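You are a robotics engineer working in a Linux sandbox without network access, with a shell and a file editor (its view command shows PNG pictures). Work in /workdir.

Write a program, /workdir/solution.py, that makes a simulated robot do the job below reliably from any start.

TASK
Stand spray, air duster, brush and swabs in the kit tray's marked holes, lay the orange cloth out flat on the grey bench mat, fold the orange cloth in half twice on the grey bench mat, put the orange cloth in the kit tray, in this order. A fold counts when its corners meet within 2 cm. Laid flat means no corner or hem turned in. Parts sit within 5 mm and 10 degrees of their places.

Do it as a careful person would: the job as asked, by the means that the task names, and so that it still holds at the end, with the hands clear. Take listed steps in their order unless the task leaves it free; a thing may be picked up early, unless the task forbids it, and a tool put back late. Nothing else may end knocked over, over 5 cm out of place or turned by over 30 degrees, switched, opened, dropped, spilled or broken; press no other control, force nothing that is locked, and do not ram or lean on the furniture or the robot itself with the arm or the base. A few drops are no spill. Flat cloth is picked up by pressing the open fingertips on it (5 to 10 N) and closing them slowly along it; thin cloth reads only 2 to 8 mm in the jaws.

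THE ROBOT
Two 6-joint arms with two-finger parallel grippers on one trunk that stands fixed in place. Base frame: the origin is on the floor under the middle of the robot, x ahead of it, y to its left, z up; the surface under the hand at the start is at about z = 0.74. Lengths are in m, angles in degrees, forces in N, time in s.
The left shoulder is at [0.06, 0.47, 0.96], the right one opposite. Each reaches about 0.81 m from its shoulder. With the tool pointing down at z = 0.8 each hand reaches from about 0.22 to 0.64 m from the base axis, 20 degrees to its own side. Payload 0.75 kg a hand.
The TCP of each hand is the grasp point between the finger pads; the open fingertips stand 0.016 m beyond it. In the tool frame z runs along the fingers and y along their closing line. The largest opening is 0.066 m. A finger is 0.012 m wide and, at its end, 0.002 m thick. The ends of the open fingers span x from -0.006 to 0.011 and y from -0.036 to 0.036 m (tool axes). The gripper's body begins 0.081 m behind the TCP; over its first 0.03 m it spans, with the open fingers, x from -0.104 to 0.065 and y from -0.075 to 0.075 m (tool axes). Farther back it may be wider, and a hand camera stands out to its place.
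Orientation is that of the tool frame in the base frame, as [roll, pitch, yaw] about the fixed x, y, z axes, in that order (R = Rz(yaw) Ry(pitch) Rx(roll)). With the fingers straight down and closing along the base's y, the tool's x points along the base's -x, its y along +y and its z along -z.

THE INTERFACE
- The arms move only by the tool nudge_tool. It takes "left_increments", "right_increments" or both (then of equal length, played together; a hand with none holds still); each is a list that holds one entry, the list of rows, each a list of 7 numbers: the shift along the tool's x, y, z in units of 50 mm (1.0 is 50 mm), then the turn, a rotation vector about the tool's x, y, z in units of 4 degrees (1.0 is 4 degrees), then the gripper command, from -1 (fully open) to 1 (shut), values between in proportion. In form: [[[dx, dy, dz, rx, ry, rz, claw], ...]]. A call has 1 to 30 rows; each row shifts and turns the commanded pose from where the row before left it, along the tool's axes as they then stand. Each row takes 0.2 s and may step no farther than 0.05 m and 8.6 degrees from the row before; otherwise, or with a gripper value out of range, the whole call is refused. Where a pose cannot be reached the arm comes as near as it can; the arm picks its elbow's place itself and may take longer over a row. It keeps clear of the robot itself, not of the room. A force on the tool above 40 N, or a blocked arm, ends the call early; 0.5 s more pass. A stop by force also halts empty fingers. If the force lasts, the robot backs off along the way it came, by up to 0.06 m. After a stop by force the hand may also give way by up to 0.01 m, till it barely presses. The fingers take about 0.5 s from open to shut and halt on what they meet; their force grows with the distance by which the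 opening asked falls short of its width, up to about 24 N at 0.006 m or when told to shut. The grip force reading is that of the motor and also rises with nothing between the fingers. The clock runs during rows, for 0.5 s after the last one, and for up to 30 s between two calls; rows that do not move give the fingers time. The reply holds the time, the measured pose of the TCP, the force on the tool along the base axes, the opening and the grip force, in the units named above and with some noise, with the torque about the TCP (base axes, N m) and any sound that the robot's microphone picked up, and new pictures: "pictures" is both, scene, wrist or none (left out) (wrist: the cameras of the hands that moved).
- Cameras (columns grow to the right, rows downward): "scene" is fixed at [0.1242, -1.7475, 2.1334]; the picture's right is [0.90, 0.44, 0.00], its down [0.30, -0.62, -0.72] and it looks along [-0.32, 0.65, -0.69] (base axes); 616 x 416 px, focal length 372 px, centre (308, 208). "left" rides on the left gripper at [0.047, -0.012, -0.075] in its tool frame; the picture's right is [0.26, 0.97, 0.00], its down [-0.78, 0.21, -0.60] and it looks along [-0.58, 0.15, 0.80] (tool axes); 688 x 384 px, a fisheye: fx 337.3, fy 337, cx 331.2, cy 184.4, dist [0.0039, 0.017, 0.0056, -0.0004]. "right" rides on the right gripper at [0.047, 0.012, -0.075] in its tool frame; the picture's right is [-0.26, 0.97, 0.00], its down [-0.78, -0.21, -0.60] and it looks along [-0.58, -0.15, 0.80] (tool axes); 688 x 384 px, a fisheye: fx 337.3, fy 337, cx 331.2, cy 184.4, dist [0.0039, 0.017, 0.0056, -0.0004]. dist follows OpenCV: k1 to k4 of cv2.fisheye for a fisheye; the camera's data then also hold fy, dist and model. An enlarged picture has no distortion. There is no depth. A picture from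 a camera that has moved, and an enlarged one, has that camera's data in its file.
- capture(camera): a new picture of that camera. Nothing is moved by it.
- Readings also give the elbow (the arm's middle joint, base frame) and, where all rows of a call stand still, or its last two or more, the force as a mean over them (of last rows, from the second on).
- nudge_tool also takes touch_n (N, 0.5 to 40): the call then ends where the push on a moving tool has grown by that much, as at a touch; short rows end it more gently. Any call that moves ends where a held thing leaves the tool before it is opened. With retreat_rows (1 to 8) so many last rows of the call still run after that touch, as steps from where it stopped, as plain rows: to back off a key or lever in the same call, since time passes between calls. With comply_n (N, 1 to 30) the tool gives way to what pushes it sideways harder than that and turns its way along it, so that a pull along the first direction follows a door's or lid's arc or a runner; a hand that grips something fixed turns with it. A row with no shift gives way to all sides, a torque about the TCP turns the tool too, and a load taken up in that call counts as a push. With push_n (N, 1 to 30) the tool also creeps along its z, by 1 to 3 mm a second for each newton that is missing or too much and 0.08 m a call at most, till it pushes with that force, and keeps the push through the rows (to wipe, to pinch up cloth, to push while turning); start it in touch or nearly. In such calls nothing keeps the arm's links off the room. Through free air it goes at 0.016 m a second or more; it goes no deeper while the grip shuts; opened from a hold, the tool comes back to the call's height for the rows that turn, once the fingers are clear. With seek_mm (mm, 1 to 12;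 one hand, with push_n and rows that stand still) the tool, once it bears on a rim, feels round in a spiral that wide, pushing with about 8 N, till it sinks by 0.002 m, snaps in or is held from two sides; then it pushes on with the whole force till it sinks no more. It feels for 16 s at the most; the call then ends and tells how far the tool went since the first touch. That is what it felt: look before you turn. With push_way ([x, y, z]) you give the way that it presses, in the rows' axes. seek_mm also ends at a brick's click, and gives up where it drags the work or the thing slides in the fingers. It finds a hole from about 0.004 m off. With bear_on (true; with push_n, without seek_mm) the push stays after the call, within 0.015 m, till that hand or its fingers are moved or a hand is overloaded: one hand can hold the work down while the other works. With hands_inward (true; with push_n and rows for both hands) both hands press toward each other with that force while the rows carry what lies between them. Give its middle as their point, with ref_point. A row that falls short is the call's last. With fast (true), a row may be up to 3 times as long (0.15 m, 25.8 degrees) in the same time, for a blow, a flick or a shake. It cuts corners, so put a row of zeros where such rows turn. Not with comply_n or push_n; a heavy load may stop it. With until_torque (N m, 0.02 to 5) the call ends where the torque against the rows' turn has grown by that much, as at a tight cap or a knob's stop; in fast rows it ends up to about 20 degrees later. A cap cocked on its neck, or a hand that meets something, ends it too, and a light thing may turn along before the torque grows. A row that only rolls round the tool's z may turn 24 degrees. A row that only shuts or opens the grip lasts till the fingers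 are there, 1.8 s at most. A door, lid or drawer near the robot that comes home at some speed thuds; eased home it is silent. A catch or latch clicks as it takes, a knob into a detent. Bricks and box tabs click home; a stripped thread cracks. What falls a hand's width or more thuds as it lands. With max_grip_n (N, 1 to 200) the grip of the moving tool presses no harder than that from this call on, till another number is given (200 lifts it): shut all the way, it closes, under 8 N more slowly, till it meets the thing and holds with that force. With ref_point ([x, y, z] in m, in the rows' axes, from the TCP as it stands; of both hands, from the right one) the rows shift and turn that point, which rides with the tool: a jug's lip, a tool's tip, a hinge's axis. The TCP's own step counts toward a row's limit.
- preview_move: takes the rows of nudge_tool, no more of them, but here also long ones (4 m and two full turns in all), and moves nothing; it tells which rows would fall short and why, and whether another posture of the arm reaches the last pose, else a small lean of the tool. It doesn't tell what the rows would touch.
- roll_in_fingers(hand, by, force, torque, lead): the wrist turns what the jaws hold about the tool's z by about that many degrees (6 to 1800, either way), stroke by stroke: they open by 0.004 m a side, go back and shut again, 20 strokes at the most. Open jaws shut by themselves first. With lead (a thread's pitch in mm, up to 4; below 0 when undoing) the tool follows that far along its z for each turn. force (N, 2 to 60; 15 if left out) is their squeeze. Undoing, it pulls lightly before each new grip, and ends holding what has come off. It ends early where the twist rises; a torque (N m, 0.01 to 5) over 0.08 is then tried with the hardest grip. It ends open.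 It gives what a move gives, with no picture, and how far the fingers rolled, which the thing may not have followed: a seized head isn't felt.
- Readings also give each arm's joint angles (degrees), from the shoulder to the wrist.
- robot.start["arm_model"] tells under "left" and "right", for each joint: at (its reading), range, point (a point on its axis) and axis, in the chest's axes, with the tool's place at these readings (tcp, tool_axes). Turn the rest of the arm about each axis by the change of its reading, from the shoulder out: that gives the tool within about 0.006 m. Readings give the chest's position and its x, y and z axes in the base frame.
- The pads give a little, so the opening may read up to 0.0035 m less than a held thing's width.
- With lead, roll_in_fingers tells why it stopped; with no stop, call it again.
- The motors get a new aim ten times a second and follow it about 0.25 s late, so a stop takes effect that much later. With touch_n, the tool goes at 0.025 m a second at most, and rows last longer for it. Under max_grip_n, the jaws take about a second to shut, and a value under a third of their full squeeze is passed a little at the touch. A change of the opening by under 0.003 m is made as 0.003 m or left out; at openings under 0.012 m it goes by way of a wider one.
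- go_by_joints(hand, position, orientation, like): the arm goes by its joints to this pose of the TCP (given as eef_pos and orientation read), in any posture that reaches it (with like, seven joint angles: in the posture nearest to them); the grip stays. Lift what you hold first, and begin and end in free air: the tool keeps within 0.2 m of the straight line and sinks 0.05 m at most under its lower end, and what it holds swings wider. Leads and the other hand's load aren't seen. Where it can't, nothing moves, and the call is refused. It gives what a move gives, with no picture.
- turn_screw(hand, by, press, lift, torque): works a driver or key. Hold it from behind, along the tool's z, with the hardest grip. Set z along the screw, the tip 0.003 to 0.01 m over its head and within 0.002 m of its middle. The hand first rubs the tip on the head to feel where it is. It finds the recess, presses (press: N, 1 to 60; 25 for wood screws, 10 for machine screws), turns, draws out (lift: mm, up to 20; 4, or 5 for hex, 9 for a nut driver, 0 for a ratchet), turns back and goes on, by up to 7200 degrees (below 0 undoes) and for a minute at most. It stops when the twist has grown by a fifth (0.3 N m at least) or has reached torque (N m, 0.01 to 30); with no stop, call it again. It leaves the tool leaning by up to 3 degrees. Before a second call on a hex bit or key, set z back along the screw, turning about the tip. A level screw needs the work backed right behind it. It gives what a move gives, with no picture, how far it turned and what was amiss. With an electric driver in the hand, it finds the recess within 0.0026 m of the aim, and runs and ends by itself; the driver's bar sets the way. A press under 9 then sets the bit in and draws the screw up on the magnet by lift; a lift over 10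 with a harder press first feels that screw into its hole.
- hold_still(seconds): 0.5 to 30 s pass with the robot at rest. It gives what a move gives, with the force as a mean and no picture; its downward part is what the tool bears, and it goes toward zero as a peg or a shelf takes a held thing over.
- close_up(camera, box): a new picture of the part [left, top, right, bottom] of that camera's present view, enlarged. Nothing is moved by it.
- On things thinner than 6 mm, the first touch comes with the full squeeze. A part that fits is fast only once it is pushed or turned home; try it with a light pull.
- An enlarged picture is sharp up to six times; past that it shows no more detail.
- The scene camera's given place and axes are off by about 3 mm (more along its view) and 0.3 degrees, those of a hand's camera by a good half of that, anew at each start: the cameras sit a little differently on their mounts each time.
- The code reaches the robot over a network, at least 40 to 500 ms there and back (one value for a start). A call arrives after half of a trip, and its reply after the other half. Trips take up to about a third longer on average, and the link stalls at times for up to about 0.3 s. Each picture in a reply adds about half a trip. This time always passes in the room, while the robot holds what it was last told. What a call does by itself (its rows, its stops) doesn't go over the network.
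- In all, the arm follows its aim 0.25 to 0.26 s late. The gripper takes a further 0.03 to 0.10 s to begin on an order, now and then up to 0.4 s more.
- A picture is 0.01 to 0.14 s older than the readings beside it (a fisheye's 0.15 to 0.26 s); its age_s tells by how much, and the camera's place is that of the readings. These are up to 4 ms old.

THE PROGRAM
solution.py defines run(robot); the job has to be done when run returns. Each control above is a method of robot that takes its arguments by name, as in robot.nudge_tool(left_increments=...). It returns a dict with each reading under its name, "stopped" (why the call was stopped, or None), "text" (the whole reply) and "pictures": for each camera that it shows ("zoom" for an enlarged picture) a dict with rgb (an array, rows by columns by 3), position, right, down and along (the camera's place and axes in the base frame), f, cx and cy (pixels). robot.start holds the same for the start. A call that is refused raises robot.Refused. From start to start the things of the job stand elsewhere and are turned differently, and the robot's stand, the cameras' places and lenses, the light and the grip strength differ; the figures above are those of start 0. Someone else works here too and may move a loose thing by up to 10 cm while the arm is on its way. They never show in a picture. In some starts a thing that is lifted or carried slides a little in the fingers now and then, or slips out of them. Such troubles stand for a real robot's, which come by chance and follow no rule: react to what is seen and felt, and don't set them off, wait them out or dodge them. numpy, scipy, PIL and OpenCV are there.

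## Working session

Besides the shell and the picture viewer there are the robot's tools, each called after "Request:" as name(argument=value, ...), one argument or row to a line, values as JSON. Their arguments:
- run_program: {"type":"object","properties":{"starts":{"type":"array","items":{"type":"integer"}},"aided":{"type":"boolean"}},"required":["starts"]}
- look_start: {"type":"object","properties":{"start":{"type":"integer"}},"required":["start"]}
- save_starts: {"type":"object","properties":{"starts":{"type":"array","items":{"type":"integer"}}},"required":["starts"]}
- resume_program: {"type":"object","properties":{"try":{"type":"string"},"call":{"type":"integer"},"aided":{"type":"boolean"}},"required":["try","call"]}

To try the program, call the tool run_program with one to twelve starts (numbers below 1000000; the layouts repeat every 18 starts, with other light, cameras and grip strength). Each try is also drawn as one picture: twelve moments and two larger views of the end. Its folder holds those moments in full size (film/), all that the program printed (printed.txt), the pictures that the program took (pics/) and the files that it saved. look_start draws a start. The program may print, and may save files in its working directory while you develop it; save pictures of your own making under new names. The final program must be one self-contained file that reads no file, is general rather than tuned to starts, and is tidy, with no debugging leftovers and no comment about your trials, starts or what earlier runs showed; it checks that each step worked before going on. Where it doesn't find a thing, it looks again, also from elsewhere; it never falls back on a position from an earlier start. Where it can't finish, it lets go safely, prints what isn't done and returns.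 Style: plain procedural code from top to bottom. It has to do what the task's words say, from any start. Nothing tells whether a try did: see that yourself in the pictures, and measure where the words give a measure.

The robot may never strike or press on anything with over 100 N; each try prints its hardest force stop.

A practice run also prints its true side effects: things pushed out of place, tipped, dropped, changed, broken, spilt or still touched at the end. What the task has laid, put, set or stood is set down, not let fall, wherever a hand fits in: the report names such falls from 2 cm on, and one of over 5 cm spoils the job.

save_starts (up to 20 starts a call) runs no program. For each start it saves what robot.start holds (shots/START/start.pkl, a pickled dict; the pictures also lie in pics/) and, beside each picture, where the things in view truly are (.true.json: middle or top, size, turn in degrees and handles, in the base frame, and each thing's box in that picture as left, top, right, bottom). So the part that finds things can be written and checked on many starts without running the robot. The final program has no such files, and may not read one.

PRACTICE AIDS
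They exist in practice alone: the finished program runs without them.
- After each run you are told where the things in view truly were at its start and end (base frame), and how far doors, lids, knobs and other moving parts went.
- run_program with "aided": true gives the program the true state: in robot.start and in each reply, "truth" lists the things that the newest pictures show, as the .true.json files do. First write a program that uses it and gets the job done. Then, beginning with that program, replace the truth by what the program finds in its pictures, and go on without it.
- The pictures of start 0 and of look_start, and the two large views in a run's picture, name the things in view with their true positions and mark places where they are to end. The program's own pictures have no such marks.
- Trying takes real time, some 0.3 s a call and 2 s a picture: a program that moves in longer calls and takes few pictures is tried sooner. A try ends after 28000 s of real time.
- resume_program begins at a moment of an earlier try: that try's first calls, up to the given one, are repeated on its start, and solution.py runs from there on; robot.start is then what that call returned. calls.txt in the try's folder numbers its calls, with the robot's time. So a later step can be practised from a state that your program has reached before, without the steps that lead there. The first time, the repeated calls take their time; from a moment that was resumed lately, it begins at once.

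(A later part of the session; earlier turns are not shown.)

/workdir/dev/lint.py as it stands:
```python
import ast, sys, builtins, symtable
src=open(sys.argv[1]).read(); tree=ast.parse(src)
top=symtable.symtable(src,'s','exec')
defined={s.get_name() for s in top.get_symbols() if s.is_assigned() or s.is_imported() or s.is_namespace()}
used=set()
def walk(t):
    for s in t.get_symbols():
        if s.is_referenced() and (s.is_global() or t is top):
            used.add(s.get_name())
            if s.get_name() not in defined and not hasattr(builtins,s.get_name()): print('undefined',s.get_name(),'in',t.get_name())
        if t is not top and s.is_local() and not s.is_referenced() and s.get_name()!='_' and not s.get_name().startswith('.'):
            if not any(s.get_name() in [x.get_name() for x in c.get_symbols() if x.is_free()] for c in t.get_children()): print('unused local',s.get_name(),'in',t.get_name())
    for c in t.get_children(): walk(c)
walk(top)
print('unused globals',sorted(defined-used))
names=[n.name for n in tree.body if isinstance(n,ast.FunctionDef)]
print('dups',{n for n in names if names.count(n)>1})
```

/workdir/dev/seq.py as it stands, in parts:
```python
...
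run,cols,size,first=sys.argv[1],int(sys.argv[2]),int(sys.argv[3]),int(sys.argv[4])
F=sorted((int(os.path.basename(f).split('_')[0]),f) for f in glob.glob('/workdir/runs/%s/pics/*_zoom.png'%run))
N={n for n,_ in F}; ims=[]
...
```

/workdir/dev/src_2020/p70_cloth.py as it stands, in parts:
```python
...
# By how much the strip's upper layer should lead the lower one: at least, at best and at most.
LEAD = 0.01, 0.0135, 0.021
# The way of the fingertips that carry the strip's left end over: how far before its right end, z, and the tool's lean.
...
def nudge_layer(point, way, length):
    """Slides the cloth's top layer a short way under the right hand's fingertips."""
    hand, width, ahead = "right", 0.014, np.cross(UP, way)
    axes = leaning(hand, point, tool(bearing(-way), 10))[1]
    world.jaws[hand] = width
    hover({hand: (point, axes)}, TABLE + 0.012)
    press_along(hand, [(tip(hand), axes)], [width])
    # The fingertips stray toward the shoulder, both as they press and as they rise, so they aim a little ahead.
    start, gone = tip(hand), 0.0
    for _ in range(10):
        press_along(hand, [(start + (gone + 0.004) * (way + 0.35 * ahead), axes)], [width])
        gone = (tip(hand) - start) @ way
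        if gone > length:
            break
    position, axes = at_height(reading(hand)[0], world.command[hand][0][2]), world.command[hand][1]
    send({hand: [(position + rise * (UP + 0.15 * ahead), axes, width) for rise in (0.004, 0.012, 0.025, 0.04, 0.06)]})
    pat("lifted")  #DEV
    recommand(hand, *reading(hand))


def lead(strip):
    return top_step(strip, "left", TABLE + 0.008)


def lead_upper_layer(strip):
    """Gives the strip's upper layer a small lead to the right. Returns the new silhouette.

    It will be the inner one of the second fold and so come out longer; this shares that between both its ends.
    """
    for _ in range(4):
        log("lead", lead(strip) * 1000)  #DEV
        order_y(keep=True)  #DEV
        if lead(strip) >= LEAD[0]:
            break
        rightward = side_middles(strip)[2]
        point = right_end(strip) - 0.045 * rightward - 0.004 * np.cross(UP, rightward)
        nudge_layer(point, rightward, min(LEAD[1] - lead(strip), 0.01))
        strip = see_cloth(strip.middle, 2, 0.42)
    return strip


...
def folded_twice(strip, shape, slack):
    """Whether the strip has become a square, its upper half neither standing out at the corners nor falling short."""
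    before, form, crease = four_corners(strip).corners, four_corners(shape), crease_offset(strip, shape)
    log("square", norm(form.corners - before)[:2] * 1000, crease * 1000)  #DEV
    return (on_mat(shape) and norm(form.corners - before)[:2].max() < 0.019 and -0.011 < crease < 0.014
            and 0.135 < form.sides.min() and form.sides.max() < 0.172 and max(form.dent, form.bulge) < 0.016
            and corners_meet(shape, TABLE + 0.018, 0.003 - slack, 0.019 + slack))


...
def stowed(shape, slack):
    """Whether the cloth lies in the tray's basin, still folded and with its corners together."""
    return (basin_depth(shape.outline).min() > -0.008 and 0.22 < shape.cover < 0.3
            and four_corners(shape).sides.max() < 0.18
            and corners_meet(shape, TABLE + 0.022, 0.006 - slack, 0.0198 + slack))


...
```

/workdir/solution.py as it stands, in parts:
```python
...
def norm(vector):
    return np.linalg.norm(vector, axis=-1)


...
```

```bash
cd /workdir && cp solution.py dev/final_2020.py && python3 - <<'E'
p='/workdir/dev/src/p70_cloth.py'
s=open(p).read()
def rep(a,b):
    global s
    assert s.count(a)==1,a
    s=s.replace(a,b)
rep("LEAD = 0.01, 0.0135, 0.021","LEAD = 0.007, 0.0105, 0.0142")
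rep("min(LEAD[1] - lead(strip), 0.01))","min(LEAD[1] - lead(strip), 0.008))")
rep("(way + 0.35 * ahead)","(way + 0.25 * ahead)")
rep("0.003 - slack, 0.019 + slack))","0.003 - slack, 0.0177 + slack))")
rep("0.006 - slack, 0.0198 + slack))","0.006 - slack, 0.0192 + slack))")
open(p,'w').write(s)
E
python3 dev/build.py solution.py final && python3 dev/lint.py solution.py | grep -v "unused local"; diff dev/final_2020.py solution.py; cp -r dev/src dev/src_2150
```

```text
unused globals ['run']
dups set()
2102c2102
< LEAD = 0.01, 0.0135, 0.021
---
> LEAD = 0.007, 0.0105, 0.0142
2166c2166
<         press_along(hand, [(start + (gone + 0.004) * (way + 0.35 * ahead), axes)], [width])
---
>         press_along(hand, [(start + (gone + 0.004) * (way + 0.25 * ahead), axes)], [width])
2189c2189
<         nudge_layer(point, rightward, min(LEAD[1] - lead(strip), 0.01))
---
>         nudge_layer(point, rightward, min(LEAD[1] - lead(strip), 0.008))
2233c2233
<             and corners_meet(shape, TABLE + 0.018, 0.003 - slack, 0.019 + slack))
---
>             and corners_meet(shape, TABLE + 0.018, 0.003 - slack, 0.0177 + slack))
2250c2250
<             and corners_meet(shape, TABLE + 0.022, 0.006 - slack, 0.0198 + slack))
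---
>             and corners_meet(shape, TABLE + 0.022, 0.006 - slack, 0.0192 + slack))
```

Request:
run_program(
  starts=[133,137,116,121],
)

```text
start 133: the program ran to its end; ended at 682 s after 471 calls; force stops 0; side effects: none; picture: runs/134_start133/film.png
truly, at the start (base frame, m): screen spray bottle middle [0.363, 0.187, 0.795], turned -124.0 degrees; air duster can middle [0.335, 0.271, 0.802], turned -105.0 degrees; keyboard brush middle [0.296, 0.125, 0.788], turned -62.0 degrees; swab tube middle [0.485, 0.272, 0.783], turned -114.0 degrees; orange cloth middle [0.461, -0.021, 0.76], its own corners [[0.362, -0.011, 0.766], [0.455, -0.037, 0.743], [0.509, -0.158, 0.743], [0.508, 0.126, 0.743]], 35% lying open; grey bench mat top [0.584, -0.048, 0.74], turned -90.0 degrees; kit tray top [0.415, -0.29, 0.744], turned -90.0 degrees; kit tray middle [0.455, -0.29, 0.757], turned -90.0 degrees
truly, at the end (base frame, m): screen spray bottle middle [0.572, -0.213, 0.799], turned -152.0 degrees; air duster can middle [0.572, -0.267, 0.806], turned 41.0 degrees; keyboard brush middle [0.571, -0.322, 0.792], turned -55.0 degrees; swab tube middle [0.571, -0.37, 0.787], turned -150.0 degrees; orange cloth middle [0.406, -0.301, 0.758], its own corners [[0.472, -0.372, 0.747], [0.477, -0.383, 0.755], [0.48, -0.384, 0.762], [0.48, -0.371, 0.767]], 26% lying open; grey bench mat top [0.584, -0.048, 0.74], turned -90.0 degrees; kit tray top [0.415, -0.29, 0.744], turned -90.0 degrees; kit tray middle [0.455, -0.29, 0.757], turned -90.0 degrees; key cap middle [0.375, -0.527, 0.757], turned 0.0 degrees; key cap middle [0.415, -0.527, 0.757], turned -90.0 degrees; key cap middle [0.455, -0.527, 0.757], turned -90.0 degrees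; key cap middle [0.375, -0.565, 0.757], turned -90.0 degrees; key cap middle [0.415, -0.565, 0.757], turned -90.0 degrees; key cap middle [0.495, -0.527, 0.757], turned -90.0 degrees; key cap middle [0.455, -0.565, 0.757], turned 0.0 degrees; key cap middle [0.375, -0.603, 0.757], turned -90.0 degrees

start 137: the program ran to its end; ended at 1117 s after 713 calls; force stops 0; side effects: none; picture: runs/134_start137/film.png
truly, at the start (base frame, m): screen spray bottle middle [0.29, 0.302, 0.795], turned -54.0 degrees; air duster can middle [0.367, 0.264, 0.802], turned 29.0 degrees; keyboard brush middle [0.23, 0.274, 0.788], turned -114.0 degrees; swab tube middle [0.468, 0.357, 0.783], turned -91.0 degrees; orange cloth middle [0.372, 0.11, 0.762], its own corners [[0.272, 0.152, 0.75], [0.363, 0.085, 0.743], [0.35, 0.027, 0.777], [0.44, 0.232, 0.742]], 30% lying open; grey bench mat top [0.484, 0.052, 0.74], turned -90.0 degrees; kit tray top [0.315, -0.19, 0.744], turned -90.0 degrees; kit tray middle [0.355, -0.19, 0.757], turned -90.0 degrees
truly, at the end (base frame, m): screen spray bottle middle [0.472, -0.112, 0.799], turned 155.0 degrees; air duster can middle [0.47, -0.169, 0.806], turned 132.0 degrees; keyboard brush middle [0.472, -0.221, 0.792], turned -127.0 degrees; swab tube middle [0.47, -0.27, 0.787], turned 92.0 degrees; orange cloth middle [0.311, -0.201, 0.758], its own corners [[0.385, -0.26, 0.747], [0.382, -0.269, 0.777], [0.386, -0.272, 0.761], [0.385, -0.279, 0.754]], 25% lying open; grey bench mat top [0.484, 0.052, 0.74], turned -90.0 degrees; kit tray top [0.315, -0.19, 0.744], turned -90.0 degrees; key cap middle [0.315, -0.427, 0.757], turned -90.0 degrees; key cap middle [0.355, -0.427, 0.757], turned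 -90.0 degrees; key cap middle [0.275, -0.427, 0.757], turned 0.0 degrees; key cap middle [0.395, -0.427, 0.757], turned -90.0 degrees; kit tray middle [0.355, -0.19, 0.757], turned -90.0 degrees; key cap middle [0.315, -0.465, 0.757], turned -90.0 degrees; key cap middle [0.355, -0.465, 0.757], turned 0.0 degrees; key cap middle [0.435, -0.427, 0.757], turned -90.0 degrees; key cap middle [0.275, -0.465, 0.757], turned -90.0 degrees
Spreading the cloth again, because the second fold came out untrue.

start 116: the program ran to its end; ended at 721 s after 445 calls; force stops 0; side effects: none; picture: runs/134_start116/film.png
truly, at the start (base frame, m): screen spray bottle middle [0.246, 0.083, 0.795], turned 43.0 degrees; air duster can middle [0.408, 0.184, 0.802], turned 43.0 degrees; keyboard brush middle [0.332, 0.132, 0.788], turned -88.0 degrees; swab tube middle [0.271, 0.254, 0.783], turned 1.0 degrees; orange cloth middle [0.367, -0.063, 0.763], its own corners [[0.271, -0.049, 0.761], [0.366, -0.084, 0.743], [0.464, -0.183, 0.773], [0.426, 0.061, 0.743]], 34% lying open; grey bench mat top [0.484, -0.098, 0.74], turned -90.0 degrees; kit tray top [0.315, -0.34, 0.744], turned -90.0 degrees; kit tray middle [0.355, -0.34, 0.757], turned -90.0 degrees
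truly, at the end (base frame, m): screen spray bottle middle [0.472, -0.263, 0.799], turned -12.0 degrees; air duster can middle [0.473, -0.317, 0.806], turned -128.0 degrees; keyboard brush middle [0.472, -0.372, 0.792], turned -78.0 degrees; swab tube middle [0.472, -0.42, 0.787], turned -59.0 degrees; orange cloth middle [0.309, -0.344, 0.758], its own corners [[0.387, -0.424, 0.754], [0.382, -0.412, 0.769], [0.383, -0.409, 0.747], [0.386, -0.419, 0.749]], 26% lying open; grey bench mat top [0.484, -0.098, 0.74], turned -90.0 degrees; kit tray top [0.315, -0.34, 0.744], turned -90.0 degrees; kit tray middle [0.355, -0.34, 0.757], turned -90.0 degrees; key cap middle [0.315, -0.577, 0.757], turned -90.0 degrees; key cap middle [0.275, -0.577, 0.757], turned 0.0 degrees; key cap middle [0.355, -0.577, 0.757], turned -90.0 degrees; key cap middle [0.395, -0.577, 0.757], turned -90.0 degrees; key cap middle [0.435, -0.577, 0.757], turned -90.0 degrees; key cap middle [0.315, -0.615, 0.757], turned -90.0 degrees; key cap middle [0.275, -0.615, 0.757], turned -90.0 degrees; key cap middle [0.355, -0.615, 0.757], turned 0.0 degrees

start 121: the program ran to its end; ended at 1667 s after 983 calls; force stops 0; side effects: none; picture: runs/134_start121/film.png
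truly, at the start (base frame, m): screen spray bottle middle [0.257, 0.283, 0.795], turned 1.0 degrees; air duster can middle [0.619, 0.26, 0.802], turned 100.0 degrees; keyboard brush middle [0.357, 0.263, 0.788], turned -66.0 degrees; swab tube middle [0.227, 0.191, 0.783], turned 38.0 degrees; orange cloth middle [0.428, -0.023, 0.76], its own corners [[0.327, 0.003, 0.77], [0.427, -0.042, 0.743], [0.493, -0.153, 0.778], [0.482, 0.118, 0.743]], 35% lying open; grey bench mat top [0.484, -0.048, 0.74], turned -90.0 degrees; kit tray top [0.315, -0.29, 0.744], turned -90.0 degrees; kit tray middle [0.355, -0.29, 0.757], turned -90.0 degrees
truly, at the end (base frame, m): screen spray bottle middle [0.472, -0.211, 0.799], turned -153.0 degrees; air duster can middle [0.471, -0.269, 0.806], turned 36.0 degrees; keyboard brush middle [0.472, -0.322, 0.792], turned 116.0 degrees; swab tube middle [0.471, -0.369, 0.787], turned -8.0 degrees; orange cloth middle [0.307, -0.3, 0.76], its own corners [[0.372, -0.387, 0.751], [0.371, -0.371, 0.747], [0.383, -0.372, 0.768], [0.385, -0.374, 0.754]], 26% lying open; grey bench mat top [0.484, -0.048, 0.74], turned -90.0 degrees; kit tray top [0.315, -0.29, 0.744], turned -90.0 degrees; kit tray middle [0.355, -0.29, 0.757], turned -90.0 degrees; key cap middle [0.315, -0.527, 0.757], turned -90.0 degrees; key cap middle [0.275, -0.527, 0.757], turned 0.0 degrees; key cap middle [0.355, -0.527, 0.757], turned -90.0 degrees; key cap middle [0.395, -0.527, 0.757], turned -90.0 degrees; key cap middle [0.435, -0.527, 0.757], turned -90.0 degrees; key cap middle [0.315, -0.565, 0.757], turned -90.0 degrees; key cap middle [0.275, -0.565, 0.757], turned -90.0 degrees; key cap middle [0.355, -0.565, 0.757], turned 0.0 degrees
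Spreading the cloth again, because the second fold came out untrue.
Spreading the cloth again, because the second fold came out untrue.
Spreading the cloth again, because it does not lie neatly folded in the tray.
```

Request:
run_program(
  starts=[118,122,125,127,128,129],
)

```text
start 118: the program ran to its end; ended at 1347 s after 798 calls; force stops 0; side effects: none; picture: runs/135_start118/film.png
truly, at the start (base frame, m): screen spray bottle middle [0.268, 0.224, 0.795], turned 24.0 degrees; air duster can middle [0.538, 0.24, 0.802], turned -37.0 degrees; keyboard brush middle [0.233, 0.14, 0.788], turned -90.0 degrees; swab tube middle [0.422, 0.248, 0.783], turned -153.0 degrees; orange cloth middle [0.395, 0.029, 0.759], its own corners [[0.296, 0.049, 0.743], [0.389, 0.005, 0.743], [0.47, -0.102, 0.743], [0.463, 0.167, 0.743]], 35% lying open; grey bench mat top [0.484, -0.048, 0.74], turned -90.0 degrees; kit tray top [0.315, -0.29, 0.744], turned -90.0 degrees; kit tray middle [0.355, -0.29, 0.757], turned -90.0 degrees; key cap middle [0.395, -0.527, 0.757], turned -90.0 degrees; key cap middle [0.355, -0.527, 0.757], turned -90.0 degrees; key cap middle [0.435, -0.527, 0.757], turned -90.0 degrees; key cap middle [0.315, -0.527, 0.757], turned -90.0 degrees; key cap middle [0.275, -0.527, 0.757], turned 0.0 degrees; key cap middle [0.395, -0.565, 0.757], turned -90.0 degrees; key cap middle [0.355, -0.565, 0.757], turned 0.0 degrees; key cap middle [0.435, -0.565, 0.757], turned 180.0 degrees
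truly, at the end (base frame, m): screen spray bottle middle [0.472, -0.212, 0.799], turned -46.0 degrees; air duster can middle [0.472, -0.268, 0.806], turned -143.0 degrees; keyboard brush middle [0.47, -0.322, 0.792], turned -150.0 degrees; swab tube middle [0.47, -0.369, 0.787], turned 13.0 degrees; orange cloth middle [0.309, -0.301, 0.758], its own corners [[0.376, -0.385, 0.747], [0.378, -0.372, 0.747], [0.381, -0.374, 0.772], [0.386, -0.377, 0.767]], 26% lying open; grey bench mat top [0.484, -0.048, 0.74], turned -90.0 degrees; kit tray top [0.315, -0.29, 0.744], turned -90.0 degrees; kit tray middle [0.355, -0.29, 0.757], turned -90.0 degrees; key cap middle [0.315, -0.527, 0.757], turned -90.0 degrees; key cap middle [0.355, -0.527, 0.757], turned -90.0 degrees; key cap middle [0.275, -0.527, 0.757], turned 0.0 degrees; key cap middle [0.395, -0.527, 0.757], turned -90.0 degrees; key cap middle [0.435, -0.527, 0.757], turned -90.0 degrees; key cap middle [0.315, -0.565, 0.757], turned -90.0 degrees; key cap middle [0.355, -0.565, 0.757], turned 0.0 degrees; key cap middle [0.275, -0.565, 0.757], turned -90.0 degrees
Spreading the cloth again, because the second fold came out untrue.
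Spreading the cloth again, because it does not lie neatly folded in the tray.

start 122: the program ran to its end; ended at 722 s after 489 calls; force stops 0; side effects: none; picture: runs/135_start122/film.png
truly, at the start (base frame, m): screen spray bottle middle [0.51, 0.263, 0.795], turned 1.0 degrees; air duster can middle [0.292, 0.1, 0.802], turned -144.0 degrees; keyboard brush middle [0.217, 0.145, 0.788], turned -67.0 degrees; swab tube middle [0.384, 0.123, 0.783], turned -39.0 degrees; orange cloth middle [0.465, -0.02, 0.761], its own corners [[0.369, 0.032, 0.758], [0.451, -0.04, 0.743], [0.503, -0.17, 0.743], [0.545, 0.112, 0.743]], 36% lying open; grey bench mat top [0.484, -0.048, 0.74], turned -90.0 degrees; kit tray top [0.315, -0.29, 0.744], turned -90.0 degrees; kit tray middle [0.355, -0.29, 0.757], turned -90.0 degrees; key cap middle [0.355, -0.527, 0.757], turned -90.0 degrees; key cap middle [0.395, -0.527, 0.757], turned -90.0 degrees; key cap middle [0.315, -0.527, 0.757], turned -90.0 degrees; key cap middle [0.435, -0.527, 0.757], turned -90.0 degrees; key cap middle [0.275, -0.527, 0.757], turned 0.0 degrees; key cap middle [0.355, -0.565, 0.757], turned 0.0 degrees; key cap middle [0.395, -0.565, 0.757], turned -90.0 degrees; key cap middle [0.315, -0.565, 0.757], turned -90.0 degrees
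truly, at the end (base frame, m): screen spray bottle middle [0.47, -0.211, 0.799], turned 84.0 degrees; air duster can middle [0.472, -0.268, 0.806], turned -139.0 degrees; keyboard brush middle [0.471, -0.322, 0.792], turned 111.0 degrees; swab tube middle [0.47, -0.37, 0.787], turned -26.0 degrees; orange cloth middle [0.306, -0.302, 0.758], its own corners [[0.379, -0.37, 0.747], [0.375, -0.386, 0.755], [0.381, -0.382, 0.759], [0.378, -0.371, 0.766]], 26% lying open; grey bench mat top [0.484, -0.048, 0.74], turned -90.0 degrees; kit tray top [0.314, -0.29, 0.744], turned -90.0 degrees; kit tray middle [0.354, -0.29, 0.757], turned -90.0 degrees; key cap middle [0.315, -0.527, 0.757], turned -90.0 degrees; key cap middle [0.355, -0.527, 0.757], turned -90.0 degrees; key cap middle [0.275, -0.527, 0.757], turned 0.0 degrees; key cap middle [0.395, -0.527, 0.757], turned -90.0 degrees; key cap middle [0.435, -0.527, 0.757], turned -90.0 degrees; key cap middle [0.315, -0.565, 0.757], turned -90.0 degrees; key cap middle [0.355, -0.565, 0.757], turned 0.0 degrees; key cap middle [0.275, -0.565, 0.757], turned -90.0 degrees

start 125: the program ran to its end; ended at 1226 s after 651 calls; force stops 0; side effects: none; picture: runs/135_start125/film.png
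truly, at the start (base frame, m): screen spray bottle middle [0.244, 0.197, 0.795], turned 20.0 degrees; air duster can middle [0.328, 0.112, 0.802], turned 10.0 degrees; keyboard brush middle [0.269, 0.278, 0.788], turned -77.0 degrees; swab tube middle [0.521, 0.216, 0.783], turned 178.0 degrees; orange cloth middle [0.348, -0.034, 0.759], its own corners [[0.251, 0.003, 0.768], [0.343, -0.053, 0.743], [0.389, -0.182, 0.772], [0.429, 0.083, 0.743]], 35% lying open; grey bench mat top [0.484, -0.048, 0.74], turned -90.0 degrees; kit tray top [0.315, -0.29, 0.744], turned -90.0 degrees; kit tray middle [0.355, -0.29, 0.757], turned -90.0 degrees
truly, at the end (base frame, m): screen spray bottle middle [0.472, -0.213, 0.799], turned 27.0 degrees; air duster can middle [0.471, -0.269, 0.806], turned 19.0 degrees; keyboard brush middle [0.47, -0.323, 0.792], turned -171.0 degrees; swab tube middle [0.471, -0.371, 0.787], turned -5.0 degrees; orange cloth middle [0.311, -0.301, 0.759], its own corners [[0.387, -0.375, 0.767], [0.381, -0.37, 0.774], [0.379, -0.369, 0.749], [0.384, -0.38, 0.761]], 26% lying open; grey bench mat top [0.484, -0.048, 0.74], turned -90.0 degrees; kit tray top [0.315, -0.29, 0.744], turned -90.0 degrees; kit tray middle [0.355, -0.29, 0.757], turned -90.0 degrees; key cap middle [0.315, -0.527, 0.757], turned -90.0 degrees; key cap middle [0.275, -0.527, 0.757], turned 0.0 degrees; key cap middle [0.355, -0.527, 0.757], turned -90.0 degrees; key cap middle [0.395, -0.527, 0.757], turned -90.0 degrees; key cap middle [0.435, -0.527, 0.757], turned -90.0 degrees; key cap middle [0.315, -0.565, 0.757], turned -90.0 degrees; key cap middle [0.275, -0.565, 0.757], turned -90.0 degrees; key cap middle [0.355, -0.565, 0.757], turned 0.0 degrees
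Spreading the cloth again, because the second fold came out untrue.

start 127: the program ran to its end; ended at 1144 s after 598 calls; force stops 0; side effects: none; picture: runs/135_start127/film.png
truly, at the start (base frame, m): screen spray bottle middle [0.314, 0.157, 0.795], turned 107.0 degrees; air duster can middle [0.245, 0.18, 0.802], turned -127.0 degrees; keyboard brush middle [0.448, 0.263, 0.788], turned -86.0 degrees; swab tube middle [0.531, 0.11, 0.783], turned 111.0 degrees; orange cloth middle [0.376, -0.032, 0.763], its own corners [[0.288, 0.024, 0.752], [0.365, -0.059, 0.742], [0.334, -0.094, 0.794], [0.448, 0.08, 0.743]], 27% lying open; grey bench mat top [0.484, -0.048, 0.74], turned -90.0 degrees; kit tray top [0.315, -0.29, 0.744], turned -90.0 degrees; kit tray middle [0.355, -0.29, 0.757], turned -90.0 degrees
truly, at the end (base frame, m): screen spray bottle middle [0.47, -0.213, 0.799], turned 86.0 degrees; air duster can middle [0.473, -0.269, 0.806], turned -171.0 degrees; keyboard brush middle [0.471, -0.322, 0.792], turned -18.0 degrees; swab tube middle [0.471, -0.37, 0.787], turned -18.0 degrees; orange cloth middle [0.309, -0.301, 0.759], its own corners [[0.367, -0.379, 0.747], [0.373, -0.389, 0.751], [0.375, -0.388, 0.757], [0.377, -0.37, 0.764]], 26% lying open; grey bench mat top [0.484, -0.048, 0.74], turned -90.0 degrees; kit tray top [0.315, -0.29, 0.744], turned -90.0 degrees; kit tray middle [0.355, -0.29, 0.757], turned -90.0 degrees; key cap middle [0.315, -0.527, 0.757], turned -90.0 degrees; key cap middle [0.275, -0.527, 0.757], turned 0.0 degrees; key cap middle [0.355, -0.527, 0.757], turned -90.0 degrees; key cap middle [0.395, -0.527, 0.757], turned -90.0 degrees; key cap middle [0.435, -0.527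, 0.757], turned -90.0 degrees; key cap middle [0.315, -0.565, 0.757], turned -90.0 degrees; key cap middle [0.275, -0.565, 0.757], turned -90.0 degrees; key cap middle [0.355, -0.565, 0.757], turned 0.0 degrees
Spreading the cloth again, because the second fold came out untrue.

start 128: the program ran to its end; ended at 1059 s after 583 calls; force stops 0; side effects: none; picture: runs/135_start128/film.png
truly, at the start (base frame, m): screen spray bottle middle [0.261, 0.141, 0.795], turned -70.0 degrees; air duster can middle [0.38, 0.087, 0.802], turned -111.0 degrees; keyboard brush middle [0.254, 0.094, 0.788], turned -100.0 degrees; swab tube middle [0.447, 0.199, 0.783], turned 81.0 degrees; orange cloth middle [0.44, -0.045, 0.759], its own corners [[0.348, -0.002, 0.768], [0.431, -0.07, 0.743], [0.466, -0.198, 0.763], [0.496, 0.08, 0.743]], 35% lying open; grey bench mat top [0.484, -0.098, 0.74], turned -90.0 degrees; kit tray top [0.315, -0.34, 0.744], turned -90.0 degrees; kit tray middle [0.355, -0.34, 0.757], turned -90.0 degrees
truly, at the end (base frame, m): screen spray bottle middle [0.472, -0.262, 0.799], turned -68.0 degrees; air duster can middle [0.473, -0.318, 0.806], turned -96.0 degrees; keyboard brush middle [0.471, -0.37, 0.792], turned -140.0 degrees; swab tube middle [0.472, -0.42, 0.787], turned 79.0 degrees; orange cloth middle [0.312, -0.344, 0.759], its own corners [[0.381, -0.414, 0.747], [0.378, -0.428, 0.752], [0.387, -0.43, 0.761], [0.381, -0.417, 0.764]], 26% lying open; grey bench mat top [0.484, -0.098, 0.74], turned -90.0 degrees; kit tray top [0.315, -0.34, 0.744], turned -90.0 degrees; kit tray middle [0.355, -0.34, 0.757], turned -90.0 degrees; key cap middle [0.315, -0.577, 0.757], turned -90.0 degrees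; key cap middle [0.275, -0.577, 0.757], turned 0.0 degrees; key cap middle [0.355, -0.577, 0.757], turned -90.0 degrees; key cap middle [0.395, -0.577, 0.757], turned -90.0 degrees; key cap middle [0.435, -0.577, 0.757], turned -90.0 degrees; key cap middle [0.315, -0.615, 0.757], turned -90.0 degrees; key cap middle [0.275, -0.615, 0.757], turned -90.0 degrees; key cap middle [0.355, -0.615, 0.757], turned 0.0 degrees
Spreading the cloth again, because the second fold came out untrue.

start 129: the program ran to its end; ended at 559 s after 380 calls; force stops 0; side effects: none; picture: runs/135_start129/film.png
truly, at the start (base frame, m): screen spray bottle middle [0.25, 0.086, 0.795], turned -34.0 degrees; air duster can middle [0.247, 0.177, 0.802], turned -113.0 degrees; keyboard brush middle [0.245, 0.243, 0.788], turned -92.0 degrees; swab tube middle [0.631, 0.269, 0.783], turned -39.0 degrees; orange cloth middle [0.429, 0.0, 0.76], its own corners [[0.332, 0.031, 0.766], [0.433, -0.022, 0.743], [0.466, -0.143, 0.743], [0.5, 0.121, 0.743]], 32% lying open; grey bench mat top [0.534, -0.048, 0.74], turned -90.0 degrees; kit tray top [0.365, -0.29, 0.744], turned -90.0 degrees; kit tray middle [0.405, -0.29, 0.757], turned -90.0 degrees
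truly, at the end (base frame, m): screen spray bottle middle [0.522, -0.211, 0.799], turned -90.0 degrees; air duster can middle [0.522, -0.269, 0.806], turned -142.0 degrees; keyboard brush middle [0.521, -0.323, 0.792], turned -151.0 degrees; swab tube middle [0.522, -0.37, 0.787], turned -119.0 degrees; orange cloth middle [0.36, -0.293, 0.759], its own corners [[0.433, -0.36, 0.769], [0.423, -0.368, 0.747], [0.427, -0.375, 0.752], [0.434, -0.378, 0.76]], 25% lying open; grey bench mat top [0.534, -0.048, 0.74], turned -90.0 degrees; kit tray top [0.365, -0.29, 0.744], turned -90.0 degrees; kit tray middle [0.405, -0.29, 0.757], turned -90.0 degrees; key cap middle [0.325, -0.527, 0.757], turned 0.0 degrees; key cap middle [0.365, -0.527, 0.757], turned -90.0 degrees; key cap middle [0.405, -0.527, 0.757], turned -90.0 degrees; key cap middle [0.445, -0.527, 0.757], turned -90.0 degrees; key cap middle [0.325, -0.565, 0.757], turned -90.0 degrees; key cap middle [0.365, -0.565, 0.757], turned -90.0 degrees; key cap middle [0.405, -0.565, 0.757], turned 0.0 degrees; key cap middle [0.485, -0.527, 0.757], turned -90.0 degrees
```

```bash
cd /workdir && python3 - <<'E'
import numpy as np
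C={133:[[472,-372,747],[477,-383,755],[480,-384,762],[480,-371,767]],
137:[[385,-260,747],[382,-269,777],[386,-272,761],[385,-279,754]],
116:[[387,-424,754],[382,-412,769],[383,-409,747],[386,-419,749]],
121:[[372,-387,751],[371,-371,747],[383,-372,768],[385,-374,754]],
118:[[376,-385,747],[378,-372,747],[381,-374,772],[386,-377,767]],
122:[[379,-370,747],[375,-386,755],[381,-382,759],[378,-371,766]],
125:[[387,-375,767],[381,-370,774],[379,-369,749],[384,-380,761]],
127:[[367,-379,747],[373,-389,751],[375,-388,757],[377,-370,764]],
128:[[381,-414,747],[378,-428,752],[387,-430,761],[381,-417,764]],
129:[[433,-360,769],[423,-368,747],[427,-375,752],[434,-378,760]]}
for k,c in C.items():
    c=np.array(c,float); d=c[:,None]-c
    print(k,'horizontal %.1f'%np.linalg.norm(d[...,:2],axis=-1).max(),'3D %.1f'%np.linalg.norm(d,axis=-1).max(),'height %.0f'%np.ptp(c[:,2]))
E
cat runs/13[45]_*/printed.txt | sort | uniq -c; for r in runs/13[45]_*; do cmp $r/solution.py solution.py; done; grep -n "DEV\|open(\|pickle\|truth\|^import\|^from" solution.py
python3 - <<'E'
import cv2,glob,numpy as np
ims=[]
for r in sorted(glob.glob('/workdir/runs/13[45]_*')):
    im=cv2.imread(sorted(glob.glob(r+'/pics/*_zoom.png'),key=lambda f:int(f.split('/')[-1].split('_')[0]))[-1])
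    im=cv2.resize(im,(480,int(480*im.shape[0]/im.shape[1]))); cv2.putText(im,r.split('start')[1],(4,20),0,0.7,(0,255,255),2); ims.append(im)
while len(ims)%3: ims.append(np.zeros_like(ims[0]))
cv2.imwrite('/workdir/pics/last_ten.png',np.vstack([np.hstack(ims[i:i+3]) for i in range(0,len(ims),3)]))
E
```

```text
133 horizontal 14.4 3D 21.6 height 20
137 horizontal 19.0 3D 31.5 height 30
116 horizontal 15.5 3D 22.2 height 22
121 horizontal 18.6 3D 25.2 height 21
118 horizontal 13.2 3D 27.8 height 25
122 horizontal 16.5 3D 19.1 height 19
125 horizontal 12.1 3D 25.1 height 25
127 horizontal 19.4 3D 23.4 height 17
128 horizontal 17.1 3D 22.1 height 17
129 horizontal 18.0 3D 25.5 height 22
      2 Spreading the cloth again, because it does not lie neatly folded in the tray.
      7 Spreading the cloth again, because the second fold came out untrue.
6:from itertools import permutations, product
7:from types import SimpleNamespace as Bag
9:import cv2
10:import numpy as np
11:from scipy.ndimage import gaussian_filter1d, maximum_filter1d
12:from scipy.optimize import least_squares
13:from scipy.spatial.transform import Rotation
```

View /workdir/pics/last_ten.png

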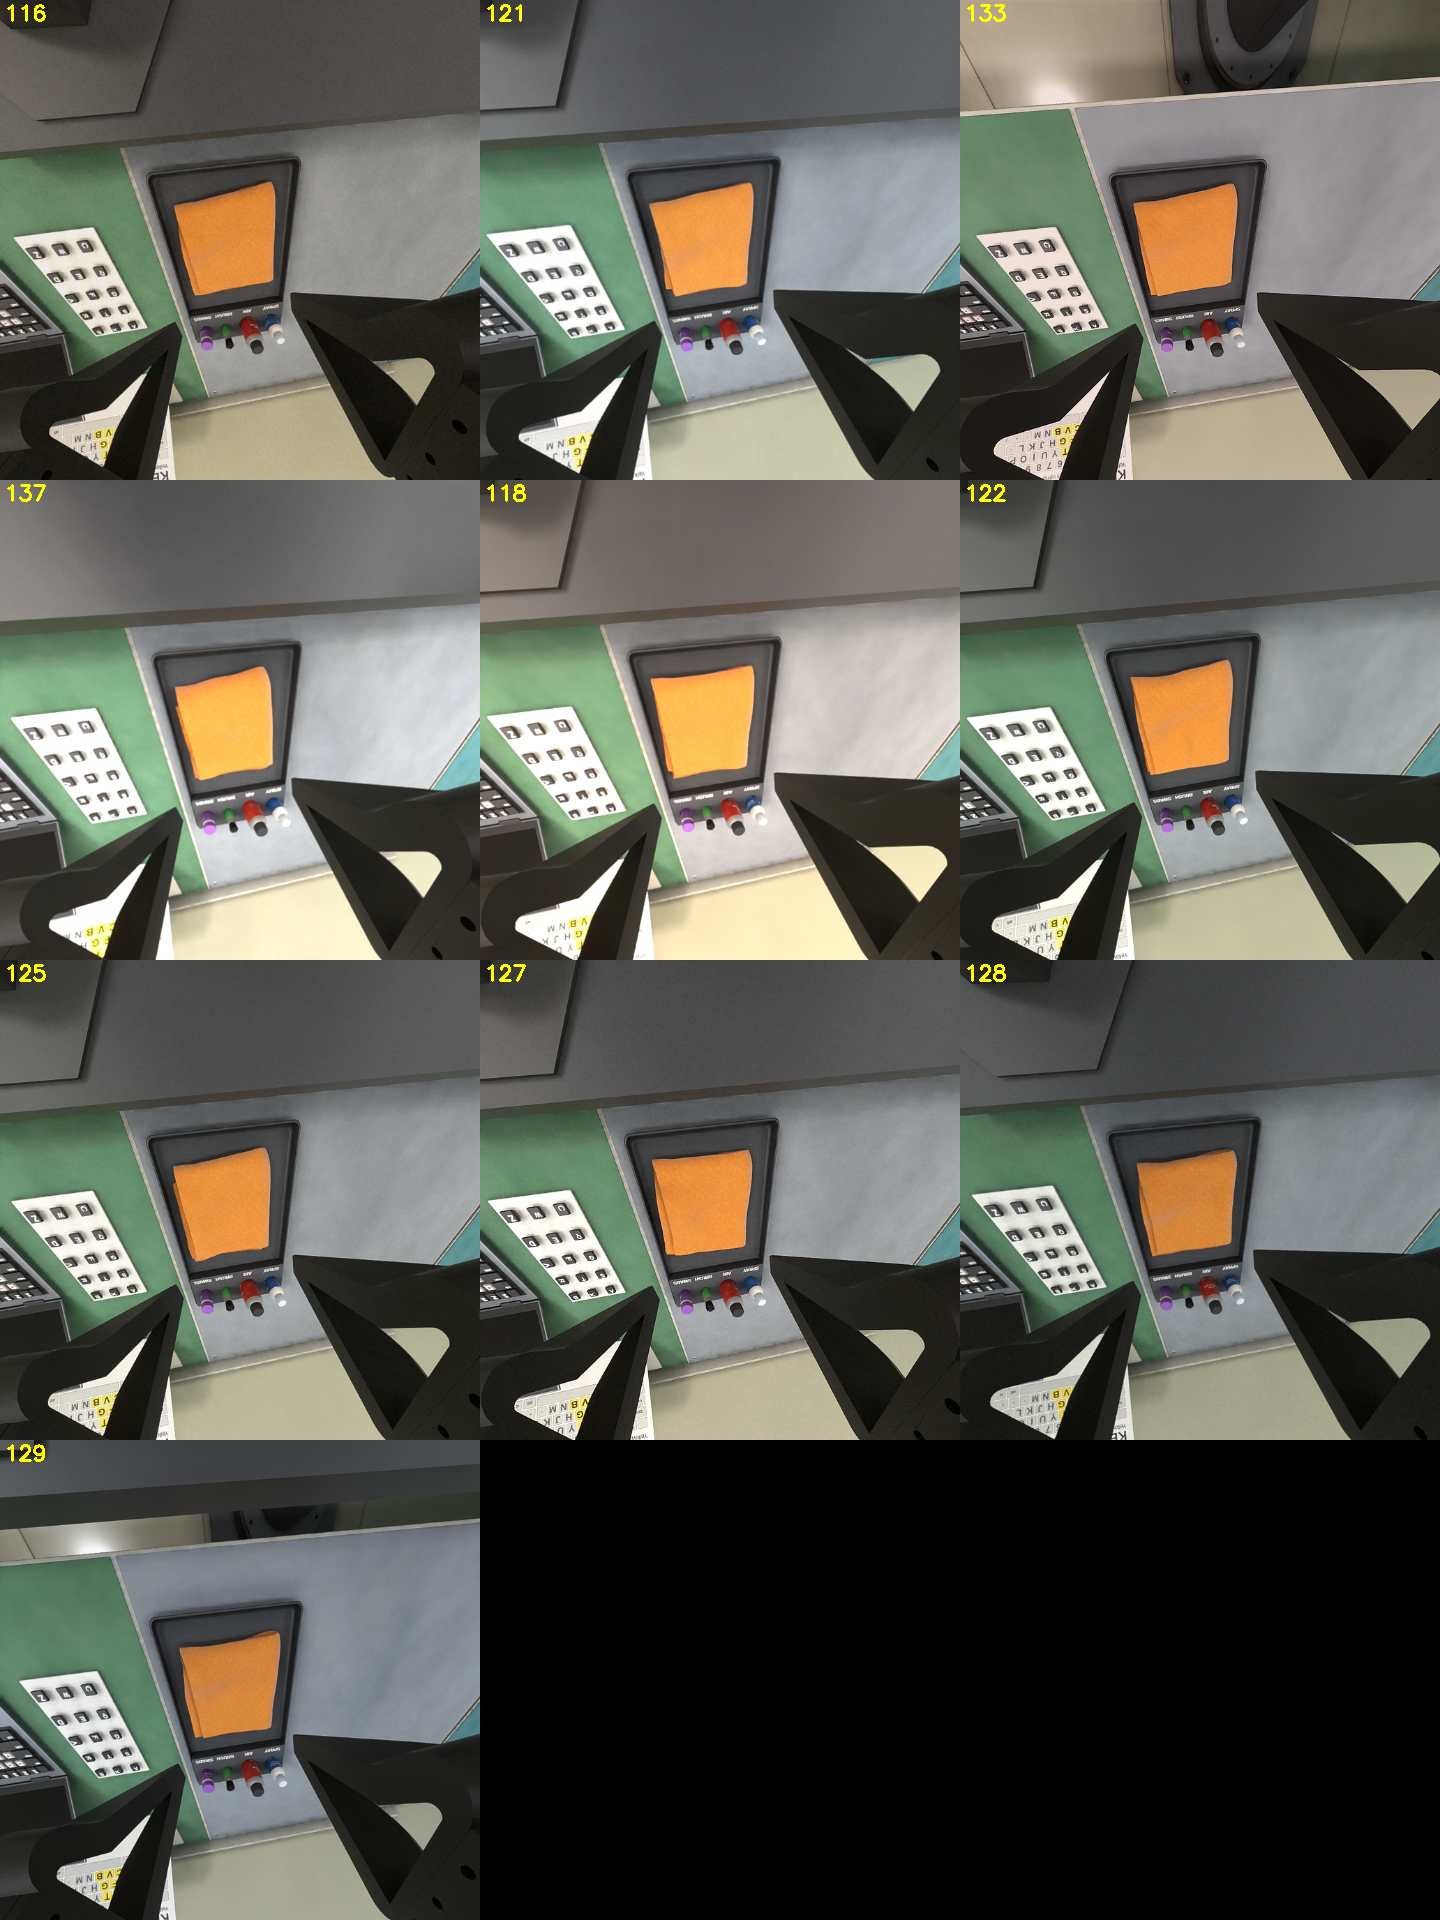

